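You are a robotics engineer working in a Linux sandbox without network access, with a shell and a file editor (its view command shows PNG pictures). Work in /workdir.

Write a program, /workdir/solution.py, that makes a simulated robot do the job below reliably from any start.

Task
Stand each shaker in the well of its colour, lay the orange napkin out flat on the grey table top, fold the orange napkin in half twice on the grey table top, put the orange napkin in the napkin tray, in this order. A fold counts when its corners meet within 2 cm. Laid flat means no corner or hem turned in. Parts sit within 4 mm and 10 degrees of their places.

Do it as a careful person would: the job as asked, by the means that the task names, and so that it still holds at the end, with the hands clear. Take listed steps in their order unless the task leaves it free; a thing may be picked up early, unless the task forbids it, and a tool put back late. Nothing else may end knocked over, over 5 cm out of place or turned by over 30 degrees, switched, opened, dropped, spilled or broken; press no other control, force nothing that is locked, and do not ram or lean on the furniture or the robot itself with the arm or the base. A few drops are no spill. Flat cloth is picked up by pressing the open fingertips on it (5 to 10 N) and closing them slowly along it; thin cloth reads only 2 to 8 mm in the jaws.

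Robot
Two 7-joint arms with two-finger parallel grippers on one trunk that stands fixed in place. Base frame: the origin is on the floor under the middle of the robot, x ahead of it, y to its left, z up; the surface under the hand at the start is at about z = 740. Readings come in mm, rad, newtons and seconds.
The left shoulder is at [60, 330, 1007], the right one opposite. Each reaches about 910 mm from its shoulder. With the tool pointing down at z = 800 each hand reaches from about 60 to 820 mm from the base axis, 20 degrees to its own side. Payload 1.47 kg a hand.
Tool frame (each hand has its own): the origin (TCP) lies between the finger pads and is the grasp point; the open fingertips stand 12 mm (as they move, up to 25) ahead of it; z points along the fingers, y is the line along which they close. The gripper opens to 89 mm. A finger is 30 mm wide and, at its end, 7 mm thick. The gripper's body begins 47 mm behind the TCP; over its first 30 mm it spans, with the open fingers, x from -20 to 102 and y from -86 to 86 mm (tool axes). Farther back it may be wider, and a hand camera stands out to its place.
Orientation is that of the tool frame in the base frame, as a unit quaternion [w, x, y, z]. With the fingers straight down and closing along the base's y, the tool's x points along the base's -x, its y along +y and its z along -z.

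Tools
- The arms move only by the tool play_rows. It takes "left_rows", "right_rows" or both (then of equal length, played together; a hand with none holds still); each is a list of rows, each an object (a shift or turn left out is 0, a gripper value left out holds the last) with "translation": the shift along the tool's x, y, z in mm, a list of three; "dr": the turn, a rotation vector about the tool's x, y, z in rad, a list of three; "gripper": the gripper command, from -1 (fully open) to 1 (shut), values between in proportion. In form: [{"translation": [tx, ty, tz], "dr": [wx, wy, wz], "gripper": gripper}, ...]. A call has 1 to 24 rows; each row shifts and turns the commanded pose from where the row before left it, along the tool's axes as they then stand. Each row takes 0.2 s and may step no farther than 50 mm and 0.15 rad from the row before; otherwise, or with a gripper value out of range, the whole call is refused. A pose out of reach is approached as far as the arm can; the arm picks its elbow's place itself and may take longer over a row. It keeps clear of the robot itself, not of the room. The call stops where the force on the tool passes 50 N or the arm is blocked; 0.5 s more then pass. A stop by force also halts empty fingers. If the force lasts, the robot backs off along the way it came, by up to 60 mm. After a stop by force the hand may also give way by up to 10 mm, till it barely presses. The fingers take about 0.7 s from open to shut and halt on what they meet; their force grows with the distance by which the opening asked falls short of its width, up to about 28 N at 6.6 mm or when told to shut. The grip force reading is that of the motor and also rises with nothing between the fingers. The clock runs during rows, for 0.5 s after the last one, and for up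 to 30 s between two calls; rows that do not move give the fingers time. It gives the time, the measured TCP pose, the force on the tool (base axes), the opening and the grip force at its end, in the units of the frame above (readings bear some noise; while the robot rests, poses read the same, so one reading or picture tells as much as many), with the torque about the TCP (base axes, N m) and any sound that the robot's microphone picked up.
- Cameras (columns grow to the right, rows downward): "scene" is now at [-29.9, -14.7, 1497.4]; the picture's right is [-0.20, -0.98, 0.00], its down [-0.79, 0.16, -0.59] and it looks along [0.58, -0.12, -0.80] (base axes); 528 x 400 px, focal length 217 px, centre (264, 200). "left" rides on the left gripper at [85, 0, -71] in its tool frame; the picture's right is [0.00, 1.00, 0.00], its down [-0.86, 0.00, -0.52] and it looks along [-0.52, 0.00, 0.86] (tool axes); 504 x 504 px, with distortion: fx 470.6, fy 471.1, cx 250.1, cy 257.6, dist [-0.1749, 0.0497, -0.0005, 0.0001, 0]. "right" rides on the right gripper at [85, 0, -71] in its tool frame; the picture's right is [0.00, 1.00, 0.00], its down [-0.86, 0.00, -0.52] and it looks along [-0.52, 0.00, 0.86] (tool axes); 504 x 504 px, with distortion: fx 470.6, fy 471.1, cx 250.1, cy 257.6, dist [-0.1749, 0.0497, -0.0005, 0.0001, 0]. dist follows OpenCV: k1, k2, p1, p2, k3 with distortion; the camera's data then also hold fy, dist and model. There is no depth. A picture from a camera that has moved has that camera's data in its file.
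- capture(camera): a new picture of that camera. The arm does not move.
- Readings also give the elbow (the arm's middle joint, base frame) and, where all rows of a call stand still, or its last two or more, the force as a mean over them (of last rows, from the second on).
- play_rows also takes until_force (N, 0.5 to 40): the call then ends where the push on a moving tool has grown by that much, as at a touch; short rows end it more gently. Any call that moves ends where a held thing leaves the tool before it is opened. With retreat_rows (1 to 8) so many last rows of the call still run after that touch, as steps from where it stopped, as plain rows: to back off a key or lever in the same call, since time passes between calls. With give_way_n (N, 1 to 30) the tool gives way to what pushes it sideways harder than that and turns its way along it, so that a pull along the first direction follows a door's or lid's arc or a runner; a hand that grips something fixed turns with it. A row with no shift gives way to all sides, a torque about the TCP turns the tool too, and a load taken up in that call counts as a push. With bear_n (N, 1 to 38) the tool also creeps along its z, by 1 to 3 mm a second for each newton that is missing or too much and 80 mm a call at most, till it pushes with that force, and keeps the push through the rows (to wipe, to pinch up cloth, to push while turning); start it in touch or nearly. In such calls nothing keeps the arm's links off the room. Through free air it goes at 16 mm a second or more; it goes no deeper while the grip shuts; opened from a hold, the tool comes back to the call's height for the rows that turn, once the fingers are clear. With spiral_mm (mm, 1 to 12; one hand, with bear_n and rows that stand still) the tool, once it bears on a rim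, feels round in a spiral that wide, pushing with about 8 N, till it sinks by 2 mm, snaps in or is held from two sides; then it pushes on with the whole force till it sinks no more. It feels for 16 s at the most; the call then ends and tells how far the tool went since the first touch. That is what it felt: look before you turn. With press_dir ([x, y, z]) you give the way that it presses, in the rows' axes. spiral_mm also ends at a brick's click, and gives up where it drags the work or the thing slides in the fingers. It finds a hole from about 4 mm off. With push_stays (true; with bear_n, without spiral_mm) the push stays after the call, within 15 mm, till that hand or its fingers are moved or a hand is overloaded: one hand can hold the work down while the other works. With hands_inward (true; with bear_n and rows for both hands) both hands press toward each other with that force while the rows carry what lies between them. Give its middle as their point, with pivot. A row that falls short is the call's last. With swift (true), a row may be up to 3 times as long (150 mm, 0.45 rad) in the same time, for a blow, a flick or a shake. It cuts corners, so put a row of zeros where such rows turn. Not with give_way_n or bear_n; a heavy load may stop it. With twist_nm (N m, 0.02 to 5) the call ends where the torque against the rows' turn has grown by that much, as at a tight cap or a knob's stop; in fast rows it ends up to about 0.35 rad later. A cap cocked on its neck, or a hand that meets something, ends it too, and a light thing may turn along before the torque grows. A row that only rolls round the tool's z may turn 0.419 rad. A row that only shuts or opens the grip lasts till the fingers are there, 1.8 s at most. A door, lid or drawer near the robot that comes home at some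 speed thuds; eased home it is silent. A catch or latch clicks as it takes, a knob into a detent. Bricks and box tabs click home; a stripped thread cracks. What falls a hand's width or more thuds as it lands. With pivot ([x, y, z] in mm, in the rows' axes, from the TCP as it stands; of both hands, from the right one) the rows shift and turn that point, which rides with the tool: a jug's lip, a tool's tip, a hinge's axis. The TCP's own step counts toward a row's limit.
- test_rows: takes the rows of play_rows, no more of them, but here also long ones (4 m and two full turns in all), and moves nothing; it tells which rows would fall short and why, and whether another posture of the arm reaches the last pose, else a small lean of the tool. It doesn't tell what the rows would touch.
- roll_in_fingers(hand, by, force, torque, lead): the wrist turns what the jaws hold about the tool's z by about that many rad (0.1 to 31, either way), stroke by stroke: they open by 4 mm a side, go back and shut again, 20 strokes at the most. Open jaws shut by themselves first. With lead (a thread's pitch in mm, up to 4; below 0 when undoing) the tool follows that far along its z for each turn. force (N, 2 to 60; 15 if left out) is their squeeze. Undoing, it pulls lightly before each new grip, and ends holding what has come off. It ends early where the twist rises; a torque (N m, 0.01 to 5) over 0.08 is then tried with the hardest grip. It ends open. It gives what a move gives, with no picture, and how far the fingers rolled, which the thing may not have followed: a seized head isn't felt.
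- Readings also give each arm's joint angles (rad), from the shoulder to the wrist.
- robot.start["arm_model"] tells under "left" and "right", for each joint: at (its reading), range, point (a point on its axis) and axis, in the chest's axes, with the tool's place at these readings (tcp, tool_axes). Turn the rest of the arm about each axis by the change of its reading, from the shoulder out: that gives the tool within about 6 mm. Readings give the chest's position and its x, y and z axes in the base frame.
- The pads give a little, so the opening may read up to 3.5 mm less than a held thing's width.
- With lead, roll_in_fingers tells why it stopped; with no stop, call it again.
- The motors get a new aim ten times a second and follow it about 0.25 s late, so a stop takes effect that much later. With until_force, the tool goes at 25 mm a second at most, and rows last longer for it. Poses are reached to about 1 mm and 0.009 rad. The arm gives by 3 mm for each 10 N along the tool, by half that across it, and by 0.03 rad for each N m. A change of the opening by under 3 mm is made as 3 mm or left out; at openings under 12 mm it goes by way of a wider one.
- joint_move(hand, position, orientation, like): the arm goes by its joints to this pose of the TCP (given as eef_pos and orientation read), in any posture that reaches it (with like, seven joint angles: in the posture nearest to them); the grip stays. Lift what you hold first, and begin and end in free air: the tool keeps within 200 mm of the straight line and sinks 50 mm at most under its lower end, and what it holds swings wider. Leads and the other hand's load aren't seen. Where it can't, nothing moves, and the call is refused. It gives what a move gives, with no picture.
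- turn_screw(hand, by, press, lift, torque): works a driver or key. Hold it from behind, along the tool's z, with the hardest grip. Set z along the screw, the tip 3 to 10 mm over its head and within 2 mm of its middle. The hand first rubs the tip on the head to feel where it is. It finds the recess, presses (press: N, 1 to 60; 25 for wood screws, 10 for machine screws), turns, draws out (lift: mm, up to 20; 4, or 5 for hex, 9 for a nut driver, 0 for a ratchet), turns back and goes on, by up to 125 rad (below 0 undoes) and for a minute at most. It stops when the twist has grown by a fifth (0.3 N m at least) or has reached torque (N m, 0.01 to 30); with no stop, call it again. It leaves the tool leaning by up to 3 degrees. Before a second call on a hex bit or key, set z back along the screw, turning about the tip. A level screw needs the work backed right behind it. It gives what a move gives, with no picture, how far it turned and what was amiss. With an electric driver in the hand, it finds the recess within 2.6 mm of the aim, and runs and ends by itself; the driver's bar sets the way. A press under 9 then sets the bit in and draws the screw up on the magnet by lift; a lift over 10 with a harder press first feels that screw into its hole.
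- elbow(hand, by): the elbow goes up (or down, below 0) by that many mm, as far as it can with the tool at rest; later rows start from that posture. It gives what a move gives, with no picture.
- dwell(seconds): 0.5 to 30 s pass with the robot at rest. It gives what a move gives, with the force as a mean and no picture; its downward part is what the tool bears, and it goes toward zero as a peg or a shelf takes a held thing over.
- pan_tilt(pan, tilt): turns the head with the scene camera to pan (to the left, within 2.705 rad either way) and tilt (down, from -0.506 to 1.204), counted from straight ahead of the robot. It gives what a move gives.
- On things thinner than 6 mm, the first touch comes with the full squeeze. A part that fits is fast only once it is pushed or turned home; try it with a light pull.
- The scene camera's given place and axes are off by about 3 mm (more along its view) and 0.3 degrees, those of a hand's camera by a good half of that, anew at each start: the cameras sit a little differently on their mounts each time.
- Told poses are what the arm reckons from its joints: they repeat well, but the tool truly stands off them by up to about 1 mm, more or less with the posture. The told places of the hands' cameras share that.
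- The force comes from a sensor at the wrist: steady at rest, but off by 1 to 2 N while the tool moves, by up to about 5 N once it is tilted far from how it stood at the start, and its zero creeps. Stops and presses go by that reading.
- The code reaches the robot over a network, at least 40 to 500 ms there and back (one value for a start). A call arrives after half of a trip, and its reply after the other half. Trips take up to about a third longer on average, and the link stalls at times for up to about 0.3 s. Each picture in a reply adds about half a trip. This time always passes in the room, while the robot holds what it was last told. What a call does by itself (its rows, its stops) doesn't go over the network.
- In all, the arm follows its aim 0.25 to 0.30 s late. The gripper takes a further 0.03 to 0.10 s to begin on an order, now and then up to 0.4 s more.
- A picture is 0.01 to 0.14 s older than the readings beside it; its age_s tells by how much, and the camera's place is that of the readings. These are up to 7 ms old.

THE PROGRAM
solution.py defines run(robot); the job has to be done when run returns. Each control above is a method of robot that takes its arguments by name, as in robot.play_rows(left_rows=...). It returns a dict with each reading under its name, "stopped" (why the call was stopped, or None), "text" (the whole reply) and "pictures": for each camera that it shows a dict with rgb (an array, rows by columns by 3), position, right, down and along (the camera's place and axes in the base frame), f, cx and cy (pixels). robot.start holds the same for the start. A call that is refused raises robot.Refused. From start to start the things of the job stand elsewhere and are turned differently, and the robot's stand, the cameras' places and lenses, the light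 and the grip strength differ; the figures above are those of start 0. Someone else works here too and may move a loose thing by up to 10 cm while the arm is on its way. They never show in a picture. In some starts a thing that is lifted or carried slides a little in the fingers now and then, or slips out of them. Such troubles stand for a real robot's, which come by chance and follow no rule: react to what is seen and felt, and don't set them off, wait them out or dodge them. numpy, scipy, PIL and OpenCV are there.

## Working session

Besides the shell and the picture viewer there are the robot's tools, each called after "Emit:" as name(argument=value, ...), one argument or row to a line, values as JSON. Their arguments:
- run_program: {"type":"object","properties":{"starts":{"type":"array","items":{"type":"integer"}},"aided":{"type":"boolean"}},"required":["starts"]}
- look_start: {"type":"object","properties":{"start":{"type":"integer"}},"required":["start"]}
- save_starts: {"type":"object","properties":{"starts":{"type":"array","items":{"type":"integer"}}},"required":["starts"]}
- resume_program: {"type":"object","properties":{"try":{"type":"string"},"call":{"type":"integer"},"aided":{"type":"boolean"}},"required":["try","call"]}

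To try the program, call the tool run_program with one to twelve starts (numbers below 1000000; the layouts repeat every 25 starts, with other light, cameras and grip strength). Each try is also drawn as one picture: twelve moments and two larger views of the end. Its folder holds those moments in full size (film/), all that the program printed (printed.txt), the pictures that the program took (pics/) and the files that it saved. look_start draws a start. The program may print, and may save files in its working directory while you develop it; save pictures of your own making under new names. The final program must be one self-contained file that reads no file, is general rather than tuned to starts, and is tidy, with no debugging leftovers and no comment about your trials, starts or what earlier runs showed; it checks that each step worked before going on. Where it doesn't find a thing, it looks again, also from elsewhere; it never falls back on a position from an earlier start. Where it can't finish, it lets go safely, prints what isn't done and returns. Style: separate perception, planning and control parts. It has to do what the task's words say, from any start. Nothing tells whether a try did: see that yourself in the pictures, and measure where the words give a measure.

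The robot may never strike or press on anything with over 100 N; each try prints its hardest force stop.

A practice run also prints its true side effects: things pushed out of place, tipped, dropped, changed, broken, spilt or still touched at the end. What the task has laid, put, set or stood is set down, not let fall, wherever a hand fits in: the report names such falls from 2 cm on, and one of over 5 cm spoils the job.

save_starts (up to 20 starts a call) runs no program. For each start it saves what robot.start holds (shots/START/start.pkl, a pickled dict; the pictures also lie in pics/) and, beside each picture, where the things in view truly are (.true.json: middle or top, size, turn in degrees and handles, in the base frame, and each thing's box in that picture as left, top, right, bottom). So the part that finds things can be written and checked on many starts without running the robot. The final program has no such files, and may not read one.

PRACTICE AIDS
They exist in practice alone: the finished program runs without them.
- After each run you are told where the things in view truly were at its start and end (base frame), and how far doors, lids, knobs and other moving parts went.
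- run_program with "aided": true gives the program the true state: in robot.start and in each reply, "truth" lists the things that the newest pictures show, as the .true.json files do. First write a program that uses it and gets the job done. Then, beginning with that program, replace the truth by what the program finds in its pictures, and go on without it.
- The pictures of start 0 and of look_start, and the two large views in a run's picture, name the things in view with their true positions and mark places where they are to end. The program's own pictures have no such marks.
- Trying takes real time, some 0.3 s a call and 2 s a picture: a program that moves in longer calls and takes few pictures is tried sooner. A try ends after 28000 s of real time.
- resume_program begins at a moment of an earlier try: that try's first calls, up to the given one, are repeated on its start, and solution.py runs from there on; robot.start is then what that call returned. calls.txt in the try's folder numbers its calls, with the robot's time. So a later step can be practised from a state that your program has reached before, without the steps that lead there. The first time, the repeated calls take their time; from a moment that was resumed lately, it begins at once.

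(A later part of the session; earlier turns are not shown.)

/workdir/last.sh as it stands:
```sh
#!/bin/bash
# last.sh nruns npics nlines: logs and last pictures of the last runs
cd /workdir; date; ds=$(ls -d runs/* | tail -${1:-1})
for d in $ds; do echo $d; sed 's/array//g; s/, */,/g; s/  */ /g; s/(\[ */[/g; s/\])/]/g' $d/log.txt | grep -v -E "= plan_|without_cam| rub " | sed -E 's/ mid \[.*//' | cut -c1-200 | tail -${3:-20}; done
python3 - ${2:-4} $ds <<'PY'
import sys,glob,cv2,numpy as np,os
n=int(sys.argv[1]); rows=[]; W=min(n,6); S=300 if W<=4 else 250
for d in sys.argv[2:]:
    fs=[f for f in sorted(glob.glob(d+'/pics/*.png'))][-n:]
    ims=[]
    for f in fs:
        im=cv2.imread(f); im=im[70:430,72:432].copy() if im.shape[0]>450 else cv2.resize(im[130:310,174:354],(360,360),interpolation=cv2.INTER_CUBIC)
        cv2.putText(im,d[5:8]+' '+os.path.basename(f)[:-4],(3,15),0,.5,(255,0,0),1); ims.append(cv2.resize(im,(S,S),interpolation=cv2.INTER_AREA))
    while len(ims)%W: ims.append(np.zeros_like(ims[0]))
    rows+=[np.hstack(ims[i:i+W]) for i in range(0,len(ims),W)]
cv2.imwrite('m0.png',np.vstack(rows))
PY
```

```bash
cd /workdir; ./last.sh 3 6
```

```text
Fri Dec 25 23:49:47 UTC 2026
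runs/032_start2
 330.1 pinch 463 gap 1.6
 330.1 TRUTH pinch 463 [[365,25,741],[373,-240,746],[373,-248,741],[364,24,741]] 0.48 758.0 sides [265,9,272,1] diag 273 264
 332.6 released gap 15.6
 332.6 TRUTH released [[361,26,741],[367,-243,746],[366,-251,741],[360,25,741]] 0.49 766.0 sides [269,9,276,1] diag 277 268
 341.4 pinch 413 gap 2.4
 341.4 TRUTH pinch 413 [[366,15,741],[380,-224,746],[377,-235,741],[368,19,741]] 0.42 772.0 sides [239,12,254,4] diag 250 243
 346.3 hang gap 2.4
 346.3 TRUTH hang [[378,-67,741],[401,-148,743],[407,-154,741],[405,-56,741]] 0.13 885.0 sides [84,9,98,29] diag 92 92
runs/033_start2
 331.0 pinch 463 gap 1.6
 331.0 TRUTH pinch 463 [[365,26,741],[371,-239,746],[371,-247,741],[363,25,741]] 0.48 757.0 sides [265,9,272,2] diag 273 264
 333.2 up gap 1.6
 333.2 TRUTH up [[375,10,742],[387,-229,746],[387,-237,741],[373,10,741]] 0.4 811.0 sides [239,9,247,2] diag 247 239
 337.2 released gap 15.6
 337.2 TRUTH released [[372,19,741],[381,-245,746],[381,-254,741],[371,17,741]] 0.46 773.0 sides [264,10,271,2] diag 273 262
 346.9 pinch 413 gap 2.4
 346.9 TRUTH pinch 413 [[362,-7,741],[375,-209,746],[372,-230,741],[366,6,741]] 0.38 775.0 sides [202,22,236,14] diag 223 215
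 351.9 hang gap 2.4
 351.9 TRUTH hang [[354,-94,754],[383,-125,751],[367,-137,741],[365,-84,741]] 0.1 888.0 sides [43,22,53,20] diag 47 46
runs/034_start2
 334.9 pinch 413 gap 7.6
 334.9 TRUTH pinch 413 [[349,13,741],[348,-221,746],[352,-241,741],[353,21,741]] 0.44 775.0 sides [234,21,262,9] diag 254 242
 339.9 hang gap 1.6
 339.9 TRUTH hang [[346,-51,741],[370,-141,742],[392,-240,741],[379,21,741]] 0.34 864.0 sides [93,101,261,79] diag 195 162
```

View /workdir/m0.png

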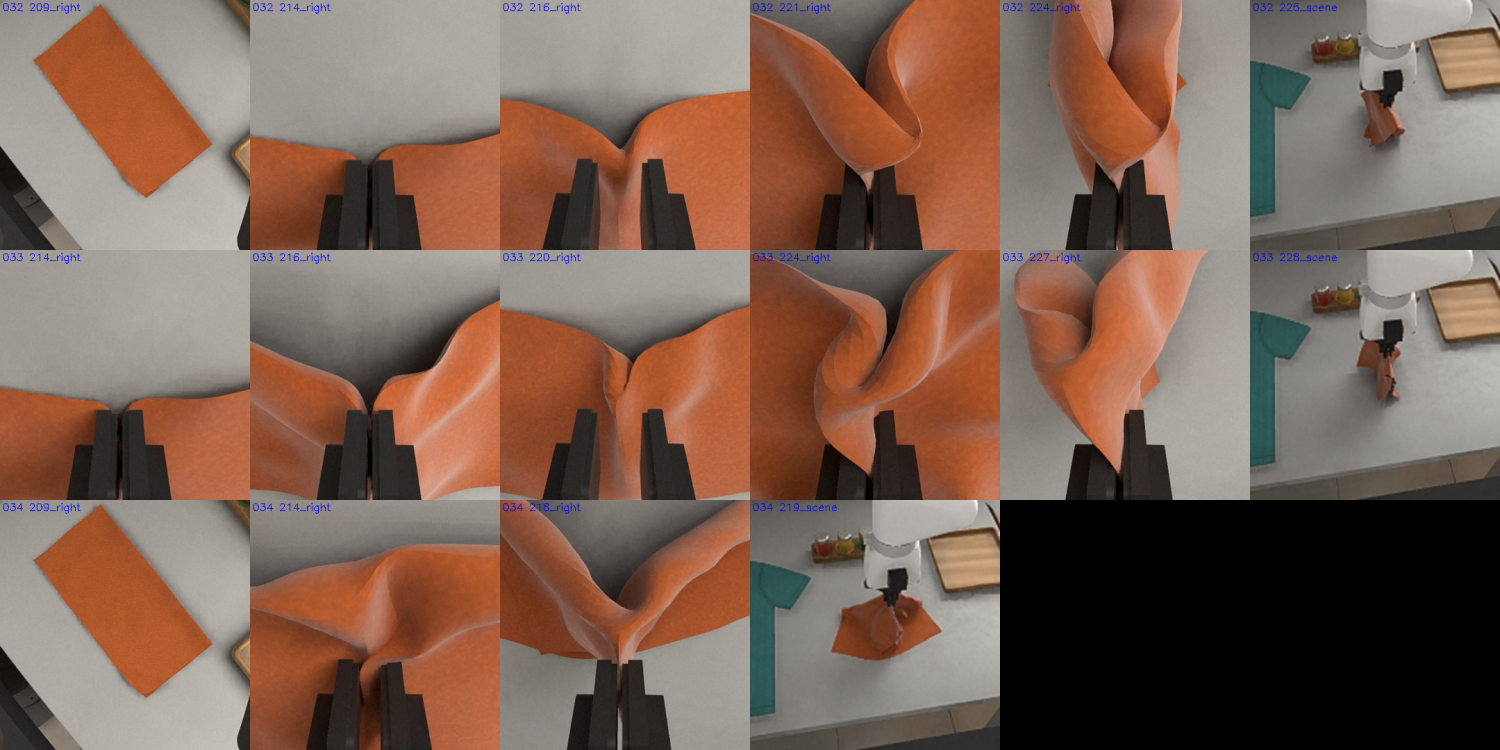

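```bash
cd /workdir; ls; wc -l src/*.py exp/*.py; cat build.sh; cat src/a_head.py src/b_percep.py
```

```text
__pycache__
build.sh
camlib.py
ed.py
exp
last.sh
lg.sh
lg2.sh
m0.png
m1.png
m2.png
mont.py
offl.py
pics
r.png
runs
shots
show.py
solution.py
src
src_bak1
src_bak2
src_bak3
start0
t1.py
t10.py
t11.py
t12.py
t13.py
t2.py
t3.py
t4.py
t5.py
t6.py
t7.py
t8.py
t9.py
   223 src/a_head.py
   345 src/b_percep.py
   163 src/c_napkin.py
   280 src/d_plan.py
   258 src/e_clothplan.py
   199 src/f_control.py
   239 src/g_shakers.py
   281 src/h_cloth.py
   112 src/lib0.py
   102 exp/cl.py
    95 exp/dbg.py
    26 exp/e1.py
    21 exp/e10.py
    23 exp/e11.py
    53 exp/e12.py
    40 exp/e13.py
    38 exp/e14.py
    48 exp/e15.py
    19 exp/e16.py
    30 exp/e2.py
    14 exp/e3.py
    12 exp/e4.py
    27 exp/e5.py
    19 exp/e6.py
    25 exp/e7.py
    22 exp/e8.py
    11 exp/e9.py
    14 exp/q.py
    18 exp/r1.py
  2757 total
#!/bin/bash
cd /workdir; cat src/[a-y]_*.py "$@" > solution.py; python3 -m py_compile solution.py; date
"""Stand the shakers in their wells, spread the napkin, fold it twice and lay it in the tray.

Lengths are in mm, angles in rad, forces in N; places are in the base frame unless named otherwise.
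The file has five parts: geometry, perception, planning, control and the job's steps.
"""
import copy
import math
from dataclasses import dataclass, field, replace
from functools import lru_cache
from itertools import permutations, product, zip_longest

import cv2
import numpy as np
from scipy import ndimage
from scipy.optimize import linear_sum_assignment
from scipy.spatial import KDTree
from scipy.spatial.transform import Rotation

HANDS = ("left", "right")
TABLE_Z, TABLE_DEPTH = 740.0, 718.0

COLOURS = ("red", "yellow", "green", "black", "blue")   # the wells' order along the stand
SHAKER_RADIUS, SHAKER_HEIGHT = 18.0, 64.0
CAP_HOLE_CIRCLE = 8.0                                   # radius on which six of a cap's seven holes lie
FILLING_SIZE, FILLING_OFFSET = (50.0, 34.0), 5.0        # the filling's middle lies this far toward the foot
STAND_SIZE = (288.0, 60.0)
STAND_TOP = TABLE_Z + 22.0
WELL_PITCH, WELL_RADIUS, RING_RADIUS = 56.0, 19.0, 25.3
WELL_FLOOR = TABLE_Z + 8.0
TRAY_SIZE, TRAY_WALL = (196.0, 196.0), 8.0
TRAY_RIM, TRAY_FLOOR = TABLE_Z + 24.0, TABLE_Z + 5.0
NAPKIN_SIDE = 273.0

FULL_GAP = 89.0
CAMERA_IN_TOOL = np.array([85.0, 0.0, -71.0])
CAMERA_PITCH = 0.546                                    # at this tilt of the tool its camera looks straight down
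UP = np.array([0.0, 0.0, 1.0])


class Trouble(Exception):
    """A step did not work out as planned."""


# ======================================================================================================
# Geometry
# ======================================================================================================

def norm(v):
    return float(np.linalg.norm(v))


def unit(v):
    v = np.asarray(v, float)
    return v / (np.linalg.norm(v) + 1e-12)


def heading(angle):
    return np.array([math.cos(angle), math.sin(angle)])


def azimuth(v):
    return math.atan2(v[1], v[0])


def left_of(v):
    return np.array([-v[1], v[0]])


def wrap(angle, period=2 * math.pi):
    return (angle + period / 2) % period - period / 2


def at_height(xy, z):
    """Points of the plan, given a height."""
    xy = np.asarray(xy, float)[..., :2]
    return np.concatenate([xy, np.full(xy.shape[:-1] + (1,), float(z))], axis=-1)


def turn_matrix(vector):
    return Rotation.from_rotvec(vector).as_matrix()


def turn_vector(matrix):
    return Rotation.from_matrix(matrix).as_rotvec()


def tool_frame(yaw, tilt=0.0):
    """Tool axes with the fingers down and the camera's side toward yaw; tilt swings the tips toward yaw."""
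    out = at_height(heading(yaw), 0.0)
    z = out * math.sin(tilt) - UP * math.cos(tilt)
    x = out * math.cos(tilt) + UP * math.sin(tilt)
    return np.column_stack([x, np.cross(z, x), z])


def leaned(frame, toward, angle):
    """The frame with the tool's back end leaned toward a direction of the plan."""
    return turn_matrix(angle * at_height(left_of(unit(toward)), 0.0)) @ frame


def closing_yaw(direction, near):
    """Of the two yaws at which the fingers close along this direction, the one nearest to a given yaw."""
    return near + wrap(azimuth(direction) + math.pi / 2 - near, math.pi)


def fingertip_pose(xy, height, frame):
    """The tool pose that has the shut fingers' tips at this height over the table."""
    return at_height(xy, TABLE_Z + height) - tip_length(0.0) * frame[:, 2], frame


def camera_pose(place, yaw=0.0, tilt=CAMERA_PITCH):
    """The tool pose that brings the hand's camera to this place."""
    frame = tool_frame(yaw, tilt)
    return np.asarray(place, float) - frame @ CAMERA_IN_TOOL, frame


def tip_length(gap):
    """How far the fingertips stand ahead of the TCP; the fingers swing on links."""
    return math.sqrt(61.6 ** 2 - (gap / 2 - 6.0) ** 2) - 36.1


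def gripper_boxes(gap):
    """The gripper as boxes (low corner, high corner) in the tool frame; the fingers' boxes come first."""
    tip, inner = tip_length(gap), gap / 2
    elbow_y, elbow_z = np.interp(gap, [0, 44, 89], [54, 73, 87]), np.interp(gap, [0, 44, 89], [-35, -46, -64])
    half = [((-16, inner, tip - 9), (16, inner + 7.5, tip)),
            ((-16, inner, tip - 40), (16, inner + 14.5, tip - 8)),
            ((-16, inner + 1, -50), (16, inner + 17, tip - 40)),
            ((-16, max(inner - 10, 0), -50), (16, inner + 1, tip - 50))]
    for share in (0.33, 0.66, 1.0):
        y = inner + 17 + share * (elbow_y - inner - 17)
        z = tip - 44 + (share - 0.33) * (elbow_z - tip + 44)
        half.append(((-9, y - 16, z - 22), (9, y, z)))
    boxes = []
    for low, high in half:
        boxes += [(low, high), ((low[0], -high[1], low[2]), (high[0], -low[1], high[2]))]
    boxes += [((-26, -53, -100), (26, 53, -47)), ((-38, -50, -250), (38, 50, -100)),
              ((-58, -16, -121), (-30, 16, -79)), ((72, -14, -101), (109, 14, -64))]
    return [(np.array(low, float), np.array(high, float)) for low, high in boxes]


@dataclass
class Slab:
    """An upright box on the table, such as the stand or the tray."""
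    centre: np.ndarray
    yaw: float
    size: tuple
    top: float

    def point(self, along, across=0.0):
        axis = heading(self.yaw)
        return self.centre + along * axis + across * left_of(axis)

    def outline(self):
        """Points all round its edge."""
        shares = np.linspace(-0.5, 0.5, 17)
        return np.array([self.point(*np.multiply(pair, self.size)) for share in shares for end in (-0.5, 0.5)
                         for pair in ((share, end), (end, share))])

    def moved(self, shift, turn):
        return replace(self, centre=self.centre + shift, yaw=self.yaw + turn)

    def distance(self, xy):
        """Signed distance in the plan from the outline."""
        axis = heading(self.yaw)
        offset = np.asarray(xy)[..., :2] - self.centre
        over = np.abs(np.stack([offset @ axis, offset @ left_of(axis)], -1)) - np.array(self.size) / 2
        return np.linalg.norm(np.maximum(over, 0), axis=-1) + np.minimum(over.max(-1), 0)


@dataclass
class Quad:
    """A four-sided outline in the plan; its corners run anticlockwise, side k from corner k to corner k + 1."""
    corners: np.ndarray

    @property
    def centre(self):
        return self.corners.mean(0)

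    @property
    def sides(self):
        return np.roll(self.corners, -1, 0) - self.corners

    @property
    def lengths(self):
        return np.linalg.norm(self.sides, axis=1)

    def facing(self, direction):
        """The same outline, numbered so that side 0 is the one that faces this direction."""
        first = np.argmax([-left_of(unit(side)) @ direction for side in self.sides])
        return Quad(np.roll(self.corners, -first, 0))

    def diagonal(self, k):
        """The direction in which corner k points."""
        return unit(self.corners[k] - self.corners[k - 2])


def well_of(stand, colour):
    return stand.point((COLOURS.index(colour) - 2) * WELL_PITCH)


class Grid:
    """A raster over the plan; rows run along x and columns along y."""

    def __init__(self, low, high, step):
        self.low, self.step = np.array(low, float), float(step)
        axes = [np.arange(a, b + step / 2, step) for a, b in zip(low, high)]
        self.xy = np.stack(np.meshgrid(*axes, indexing="ij"), -1)
        self.shape = self.xy.shape[:2]

    @classmethod
    def around(cls, centre, half, step):
        return cls(np.asarray(centre)[:2] - half, np.asarray(centre)[:2] + half, step)

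    def place(self, cells):
        return self.low + np.asarray(cells, float) * self.step

    def read(self, layer, xy, order=1):
        """The layer's values at points of the plan; zero outside the raster."""
        cells = (np.asarray(xy, float)[..., :2] - self.low) / self.step
        values = ndimage.map_coordinates(layer.astype(np.float32), cells.reshape(-1, 2).T, order=order)
        return values.reshape(cells.shape[:-1])


# ======================================================================================================
# Perception
# ======================================================================================================

SURVEY_GRID = Grid((130, -700), (1120, 560), 2.0)
HUE_BANDS = {"red": (-20, 10), "yellow": (40, 62), "green": (80, 150), "blue": (198, 240)}
PAINT = {"red": (0.62, 0.20, 0.17), "yellow": (0.76, 0.62, 0.20), "green": (0.27, 0.45, 0.23),
         "black": (0.20, 0.20, 0.20), "blue": (0.21, 0.36, 0.58), "wood": (0.62, 0.43, 0.25)}


class Picture:
    """A camera's picture with its geometry; a hand's own fingers are masked."""

    def __init__(self, data, tool=None, gap=FULL_GAP):
        self.rgb = np.asarray(data["rgb"], np.float32) / 255.0
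        self.place = np.array(data["position"], float)
        self.axes = np.array([data["right"], data["down"], data["along"]], float)
        self.focal = np.array([data["f"], data.get("fy", data["f"])], float)
        self.centre = np.array([data["cx"], data["cy"]], float)
        self.lens = np.array(data.get("dist", np.zeros(5)), float)
        self.clear = np.ones(self.rgb.shape[:2], np.uint8)
        if tool is not None:
            self._mask_fingers(*tool, gap)

    def _mask_fingers(self, position, frame, gap):
        for low, high in gripper_boxes(gap)[:6]:
            corners = np.array(np.meshgrid(*zip(low - 1.0, high + 1.0))).reshape(3, -1).T
            pixels = self.project(position + corners @ frame.T)
            cv2.fillConvexPoly(self.clear, cv2.convexHull(pixels.astype(np.int32)), 0)

    def project(self, points):
        local = (np.asarray(points, float) - self.place) @ self.axes.T
        x, y = np.moveaxis(np.clip(local[..., :2] / np.maximum(local[..., 2:], 1.0), -3, 3), -1, 0)
        k1, k2, p1, p2, k3 = self.lens
        r2 = x * x + y * y
        gain = 1 + r2 * (k1 + r2 * (k2 + r2 * k3))
        bent = np.stack([x * gain + 2 * p1 * x * y + p2 * (r2 + 2 * x * x),
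                         y * gain + p1 * (r2 + 2 * y * y) + 2 * p2 * x * y], -1)
        return bent * self.focal + self.centre

    def sample(self, points):
        """The colours at an array of points (rows by columns by 3), and where they are in view."""
        pixels = self.project(points).astype(np.float32)
        colours = cv2.remap(self.rgb, pixels, None, cv2.INTER_LINEAR, borderMode=cv2.BORDER_REPLICATE)
        return colours, cv2.remap(self.clear, pixels, None, cv2.INTER_NEAREST) > 0

    def top_view(self, grid, z):
        return self.sample(at_height(grid.xy, z))

    def slide(self, point, z):
        """The point at height z on the same line of sight."""
        ray = np.asarray(point) - self.place
        return self.place + ray * ((z - self.place[2]) / ray[..., 2:])

    def seen_from(self, origin, axes):
        """The same picture, with its geometry given in another frame; axes holds that frame's axes as rows."""
        other = copy.copy(self)
        other.place, other.axes = axes @ (self.place - origin), self.axes @ axes.T
        return other

    def table_tint(self):
        """The colour that the grey table shows in this picture, with brightness 1."""
        colours, seen = self.top_view(Grid((340, -380), (900, 340), 8.0), TABLE_Z)
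        colours = colours[seen]
        _, saturation, value = hsv(colours)
        tint = np.median(colours[(saturation < 0.33) & (value > 0.2) & (value < 0.97)], axis=0)
        return tint / tint.mean()


def hsv(colours):
    """Hue (degrees, -60 to 300), saturation and value."""
    colours = np.asarray(colours, np.float32)
    converted = cv2.cvtColor(colours.reshape(-1, 1, 3), cv2.COLOR_RGB2HSV).reshape(colours.shape)
    return (converted[..., 0] + 60) % 360 - 60, converted[..., 1], converted[..., 2]


def paint_mask(colours, name):
    hue, saturation, value = hsv(colours)
    low, high = HUE_BANDS[name]
    return (hue > low) & (hue < high) & (saturation > 0.3) & (value > 0.08)


def wood_mask(colours):
    hue, saturation, _ = hsv(colours)
    return (hue > 24) & (hue < 42) & (saturation > 0.25)


def mosaic(pictures, grid, z):
    """A top view from several pictures; each cell comes from the camera most nearly above it."""
    colours = np.zeros(grid.shape + (3,), np.float32)
    best = np.full(grid.shape, np.inf)
    for picture in pictures:
        view, seen = picture.top_view(grid, z)
        slant = np.linalg.norm(grid.xy - picture.place[:2], axis=-1) / (picture.place[2] - z)
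        better = seen & (slant < best)
        colours[better], best[better] = view[better], slant[better]
    return colours, np.isfinite(best)


def peak_offset(score, row, column):
    """The offset of a peak from its cell, by a parabola along each axis."""
    if not (0 < row < score.shape[0] - 1 and 0 < column < score.shape[1] - 1):
        return np.zeros(2)
    before = np.array([score[row - 1, column], score[row, column - 1]])
    after = np.array([score[row + 1, column], score[row, column + 1]])
    return 0.5 * (after - before) / np.maximum(2 * score[row, column] - before - after, 1e-6)


# ---- shakers -----------------------------------------------------------------------------------------

def cap_holes(turn):
    return np.array([np.zeros(2)] + [CAP_HOLE_CIRCLE * heading(turn + k * math.pi / 3) for k in range(6)])


def find_caps(picture, grid, z, threshold=0.6):
    """Upright caps at about height z, known by their seven holes: a list of (score, centre, turn)."""
    colours, seen = picture.top_view(grid, z)
    blur = max(0.9, 1.1 * (picture.place[2] - z) / picture.focal[0])
    grey = np.log(colours.mean(-1) + 0.05)
    grey -= cv2.GaussianBlur(grey, (0, 0), 3.0 / grid.step)
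    half = int(round(9.8 / grid.step))
    patch = Grid.around((0, 0), half * grid.step, grid.step).xy
    turns = np.arange(8) * math.pi / 24
    scores = []
    for turn in turns:
        spots = np.exp(-((patch[:, :, None] - cap_holes(turn)) ** 2).sum(-1) / (2 * blur ** 2)).sum(-1)
        scores.append(np.pad(cv2.matchTemplate(grey, -spots.astype(np.float32), cv2.TM_CCOEFF_NORMED), half))
    score = np.max(scores, axis=0) * (ndimage.distance_transform_edt(seen) * grid.step > CAP_HOLE_CIRCLE + 1)
    peaks = (score > threshold) & (score == ndimage.maximum_filter(score, int(24 / grid.step)))
    return sorted(((float(score[r, c]), grid.place((r, c) + peak_offset(score, r, c)),
                    turns[np.argmax([s[r, c] for s in scores])]) for r, c in np.argwhere(peaks)),
                  key=lambda cap: -cap[0])


def measure_cap(picture, near, within):
    """A cap's centre in space from a close picture; its range follows from the size of the hole pattern."""
    caps = find_caps(picture, Grid.around(near, within + 12, 0.5), near[2], 0.45)
    if not caps:
        return None
    _, centre, turn = caps[0]
    holes = []
    for hole in centre + cap_holes(turn):
        for _ in range(3):
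            patch = Grid.around(hole, 2.6, 0.2)
            grey = picture.top_view(patch, near[2])[0].mean(-1)
            weight = np.maximum(0.75 * np.percentile(grey, 70) + 0.25 * grey.min() - grey, 0) + 1e-9
            hole = (patch.xy * weight[..., None]).sum((0, 1)) / weight.sum()
        holes.append(hole)
    centre = np.mean(holes, axis=0)
    size = np.linalg.norm(holes[1:] - centre, axis=1).mean() / CAP_HOLE_CIRCLE
    return picture.place + (at_height(centre, near[2]) - picture.place) / size


def body_colours(picture, cap, others):
    """The mean colour of the side that an upright shaker turns to the camera, and the weight of that view."""
    toward = picture.place - cap
    slant = norm(toward[:2]) / norm(toward)
    rim = np.array([cap[:2] + SHAKER_RADIUS * heading(azimuth(toward) + a) for a in np.linspace(-0.5, 0.5, 5)])
    points = np.array([at_height(rim, cap[2] - depth) for depth in np.linspace(21, 41, 6)])
    colours, seen = picture.sample(points)
    for other in others:
        for z in np.linspace(cap[2] - 41, other[2], 6):
            crossing = picture.slide(points, z)[..., :2]
            seen &= (np.linalg.norm(crossing - other[:2], axis=-1) > SHAKER_RADIUS + 3) | (points[..., 2] > z)
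    if seen.mean() < 0.3 or slant < 0.25:
        return np.ones(3), 0.0
    return np.median(colours[seen], axis=0), seen.mean() * slant ** 2


def colour_costs(colour):
    """How badly a shaker's colour fits each name of COLOURS."""
    hue, saturation, _ = (float(part[0]) for part in hsv([colour]))
    costs = []
    for name in COLOURS:
        if name == "black":
            costs.append(saturation - 0.2)
        else:
            off = math.radians(hue - float(hsv([PAINT[name]])[0][0]))
            costs.append(0.2 - saturation * (2 * math.exp(-(wrap(off) / 0.6) ** 2) - 1))
    return np.array(costs)


def name_shakers(pictures, caps, known):
    """Give the caps their colours' names; known tells where each colour has last stood."""
    costs = np.zeros((len(caps), len(COLOURS)))
    for index, cap in enumerate(caps):
        views = [body_colours(picture, cap, caps[:index] + caps[index + 1:]) for picture in pictures]
        costs[index] = sum(colour_costs(colour) * weight for colour, weight in views) / (sum(w for _, w in views) + 1e-3)
        costs[index] -= [name in known and norm(known[name][:2] - cap[:2]) < 12.0 for name in COLOURS]
    return {COLOURS[k]: caps[i] for i, k in zip(*linear_sum_assignment(costs)) if costs[i, k] < 0.5}


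def standing_caps(pictures, table, stand):
    """The caps of all upright shakers in these pictures, each from the view most nearly above it."""
    found = []
    for picture in pictures:
        for _, xy, _ in find_caps(picture, Grid.around(picture.place, 290, 0.8), TABLE_Z + SHAKER_HEIGHT, 0.65):
            cap = at_height(xy, TABLE_Z + SHAKER_HEIGHT)
            if stand.distance(cap) < 0:
                cap = picture.slide(cap, WELL_FLOOR + SHAKER_HEIGHT)
            if table.margin(cap) > 0:
                found.append((norm(cap[:2] - picture.place[:2]), cap))
    caps = []
    for _, cap in sorted(found, key=lambda entry: entry[0]):
        if all(norm(cap[:2] - other[:2]) > 25 for other in caps):
            caps.append(cap)
    return caps


def find_lying(pictures, colour, table, stand):
    """A shaker that lies on its side, known by its filling, or None. Which end is the cap is left open."""
    best_score, best = 0.5, None
    patch = Grid.around((0, 0), 45, 1.5).xy
    for picture in pictures:
        grid = Grid.around(picture.place, 300, 1.5)
        colours, seen = picture.top_view(grid, TABLE_Z + SHAKER_RADIUS)
        value = hsv(colours)[2]
        filling = value < 0.5 * np.median(value[seen]) if colour == "black" else paint_mask(colours, colour)
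        on_stand = picture.slide(at_height(grid.xy, TABLE_Z + SHAKER_RADIUS), STAND_TOP)[..., :2]
        filling &= seen & (np.linalg.norm(on_stand - well_of(stand, colour), axis=-1) > RING_RADIUS + 2)
        usable = ndimage.minimum_filter(seen, 45, mode="constant") & (table.margin(grid.xy) > 10)
        for yaw in np.radians(np.arange(0, 180, 4)):
            depth = Slab(np.zeros(2), yaw, FILLING_SIZE, 0.0).distance(patch)
            inside, around = depth < -1.0, (depth > 1.0) & (depth < 8.0)
            score = usable * cv2.filter2D(filling.astype(np.float32), -1, inside / inside.sum() - around / around.sum())
            if score.max() > best_score:
                best_score = score.max()
                centre = at_height(grid.place(np.unravel_index(score.argmax(), score.shape)), TABLE_Z + SHAKER_RADIUS)
                raised = picture.slide(centre, STAND_TOP + SHAKER_RADIUS)
                centre = raised if stand.distance(raised) < 0 else centre
                best = Slab(centre[:2], float(yaw), (SHAKER_HEIGHT + 10, 2 * SHAKER_RADIUS), centre[2] + SHAKER_RADIUS)
    return best


def lying_cap(picture, shaker):
    """The centre of the cap's face, if the picture shows one at the end to which this lying shaker points."""
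    axis = at_height(heading(shaker.yaw), 0.0)
    axes = np.array([UP, np.cross(axis, UP), axis])
    face = at_height(shaker.point(SHAKER_HEIGHT / 2), shaker.top - SHAKER_RADIUS)
    caps = find_caps(picture.seen_from(face, axes), Grid.around((0, 0), 28, 0.5), 0.0, 0.55)
    return picture.slide(face + caps[0][1] @ axes[:2], face[2])[:2] if caps else None


# ---- stand and tray ----------------------------------------------------------------------------------

def find_stand(pictures):
    """The stand, known by its row of coloured rings, or None."""
    grid = SURVEY_GRID
    colours, seen = mosaic(pictures, grid, STAND_TOP)
    radius = np.linalg.norm(Grid.around((0, 0), 26, grid.step).xy, axis=-1)
    ring = ((radius > WELL_RADIUS) & (radius < RING_RADIUS)).astype(np.float32)
    fits = {name: cv2.filter2D((paint_mask(colours, name) & seen).astype(np.float32), -1, ring / ring.sum())
            for name in HUE_BANDS}
    yaws = np.radians(np.arange(0, 360, 1.5))
    axes = np.stack([np.cos(yaws), np.sin(yaws)], -1)
    best_score, best = 1.3, None
    for anchor in ("yellow", "green", "blue"):
        fit = fits[anchor]
        for cell in np.argwhere((fit > 0.25) & (fit == ndimage.maximum_filter(fit, 9)))[:40]:
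            centres = grid.place(cell) - axes * (COLOURS.index(anchor) - 2) * WELL_PITCH
            each = np.array([grid.read(fits[name], centres + axes * (COLOURS.index(name) - 2) * WELL_PITCH)
                             for name in fits])
            score = np.sort(each, axis=0)[:-1].sum(0) + 0.5 * each.max(0)
            k = int(score.argmax())
            if score[k] > best_score:
                best_score, best = score[k], Slab(centres[k], float(yaws[k]), STAND_SIZE, STAND_TOP)
    return best


def measure_ring(picture, near, colour):
    """The centre of a well's ring from its outer edge, or None if too little of that is in view."""
    angles = np.linspace(0, 2 * math.pi, 90, endpoint=False)
    rays = np.stack([np.cos(angles), np.sin(angles)], -1)
    contrast = unit(np.subtract(PAINT["wood"], PAINT[colour]) - 0.5 * np.mean(np.subtract(PAINT["wood"], PAINT[colour])))
    centre = np.array(near[:2], float)
    for spread in (4.5, 2.5, 1.5):
        radii = RING_RADIUS + np.arange(-spread - 1, spread + 1.01, 0.25)
        colours, seen = picture.sample(at_height(centre + rays[:, None] * radii[:, None], STAND_TOP))
        slope = ndimage.gaussian_filter1d(colours @ contrast, 2.0, axis=1, order=1)[:, 4:-4]
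        edge, strength = radii[4:-4][slope.argmax(1)], slope.max(1)
        usable = seen.all(1) & (strength > 0.3 * np.percentile(strength, 80))
        terms = np.column_stack([rays, np.ones(len(rays))])
        fit = np.zeros(3)
        for scale in (spread, spread / 2, spread / 4, 0.4):
            weight = usable / (1 + ((edge - RING_RADIUS - terms @ fit) / scale) ** 2)
            fit = np.linalg.lstsq(np.vstack([terms * weight[:, None], [0, 0, 3.0]]),
                                  np.append((edge - RING_RADIUS) * weight, 0), rcond=None)[0]
        centre += fit[:2]
    agreeing = usable & (np.abs(edge - RING_RADIUS - terms @ fit) < 0.6)
    return centre if agreeing.mean() > 0.4 and abs(fit[2]) < 1.2 else None


def find_tray(pictures, table):
    """The tray, known as a wooden square with a rim that stands on the grey table, or None."""
    grid = SURVEY_GRID
    colours, seen = mosaic(pictures, grid, TRAY_RIM)
    wood = ndimage.binary_opening(wood_mask(colours) & seen & (table.margin(grid.xy) > 0), iterations=2)
    inner = cv2.distanceTransform(ndimage.binary_fill_holes(wood).astype(np.uint8), cv2.DIST_L2, 5) * grid.step
    labels, count = ndimage.label(inner > 0.3 * TRAY_SIZE[0])
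    for label in range(1, count + 1):
        core = grid.xy[labels == label]
        centre, size, degrees = cv2.minAreaRect(core.astype(np.float32))
        if max(abs(side - 0.4 * TRAY_SIZE[0]) for side in size) < 22:
            return Slab(np.array(centre), wrap(math.radians(degrees), math.pi / 2), TRAY_SIZE, TRAY_RIM)
    return None


# ---- table -------------------------------------------------------------------------------------------

@dataclass
class Table:
    """The grey top, between its front edge and the wall."""
    inward: np.ndarray
    front: float

    def to_wall(self, xy):
        return self.front + TABLE_DEPTH - np.asarray(xy)[..., :2] @ self.inward

    def margin(self, xy):
        return np.minimum(self.to_wall(xy), TABLE_DEPTH - self.to_wall(xy))


def find_table(pictures):
    """The table by its front edge, the first long straight line toward the robot at which the grey ends; or None."""
    grid = SURVEY_GRID
    colours, seen = mosaic(pictures, grid, TABLE_Z)
    colours = cv2.GaussianBlur(colours, (0, 0), 0.8)
    _, saturation, value = hsv(colours)
    grey = seen & (saturation < 0.16) & (value > 0.5 * np.median(value[seen]))
    logs = np.log(colours + 0.02)
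    change = np.roll(logs, 2, 0) - np.roll(logs, -2, 0)
    sharp = np.abs(change).max(-1) + 3 * np.ptp(change, axis=-1) > 0.2
    points = grid.xy[sharp & np.roll(grey, -5, 0) & np.roll(grey, -12, 0) & np.roll(seen, 3, 0)]
    bins = np.arange(140.0, 400.0, 2.0)
    lines = []
    for skew in np.radians(np.arange(-12, 12.1, 0.5)):
        votes = ndimage.uniform_filter1d(np.histogram(points @ heading(skew), bins)[0].astype(float), 3)
        lines += [(votes[k], bins[k] + 1, skew) for k in np.flatnonzero(votes > 30)]
    if not lines:
        return None
    farthest = max(offset for votes, offset, _ in lines if votes > 0.6 * max(lines)[0])
    _, offset, skew = max(line for line in lines if line[1] > farthest - 10)
    return Table(heading(skew), offset)
```

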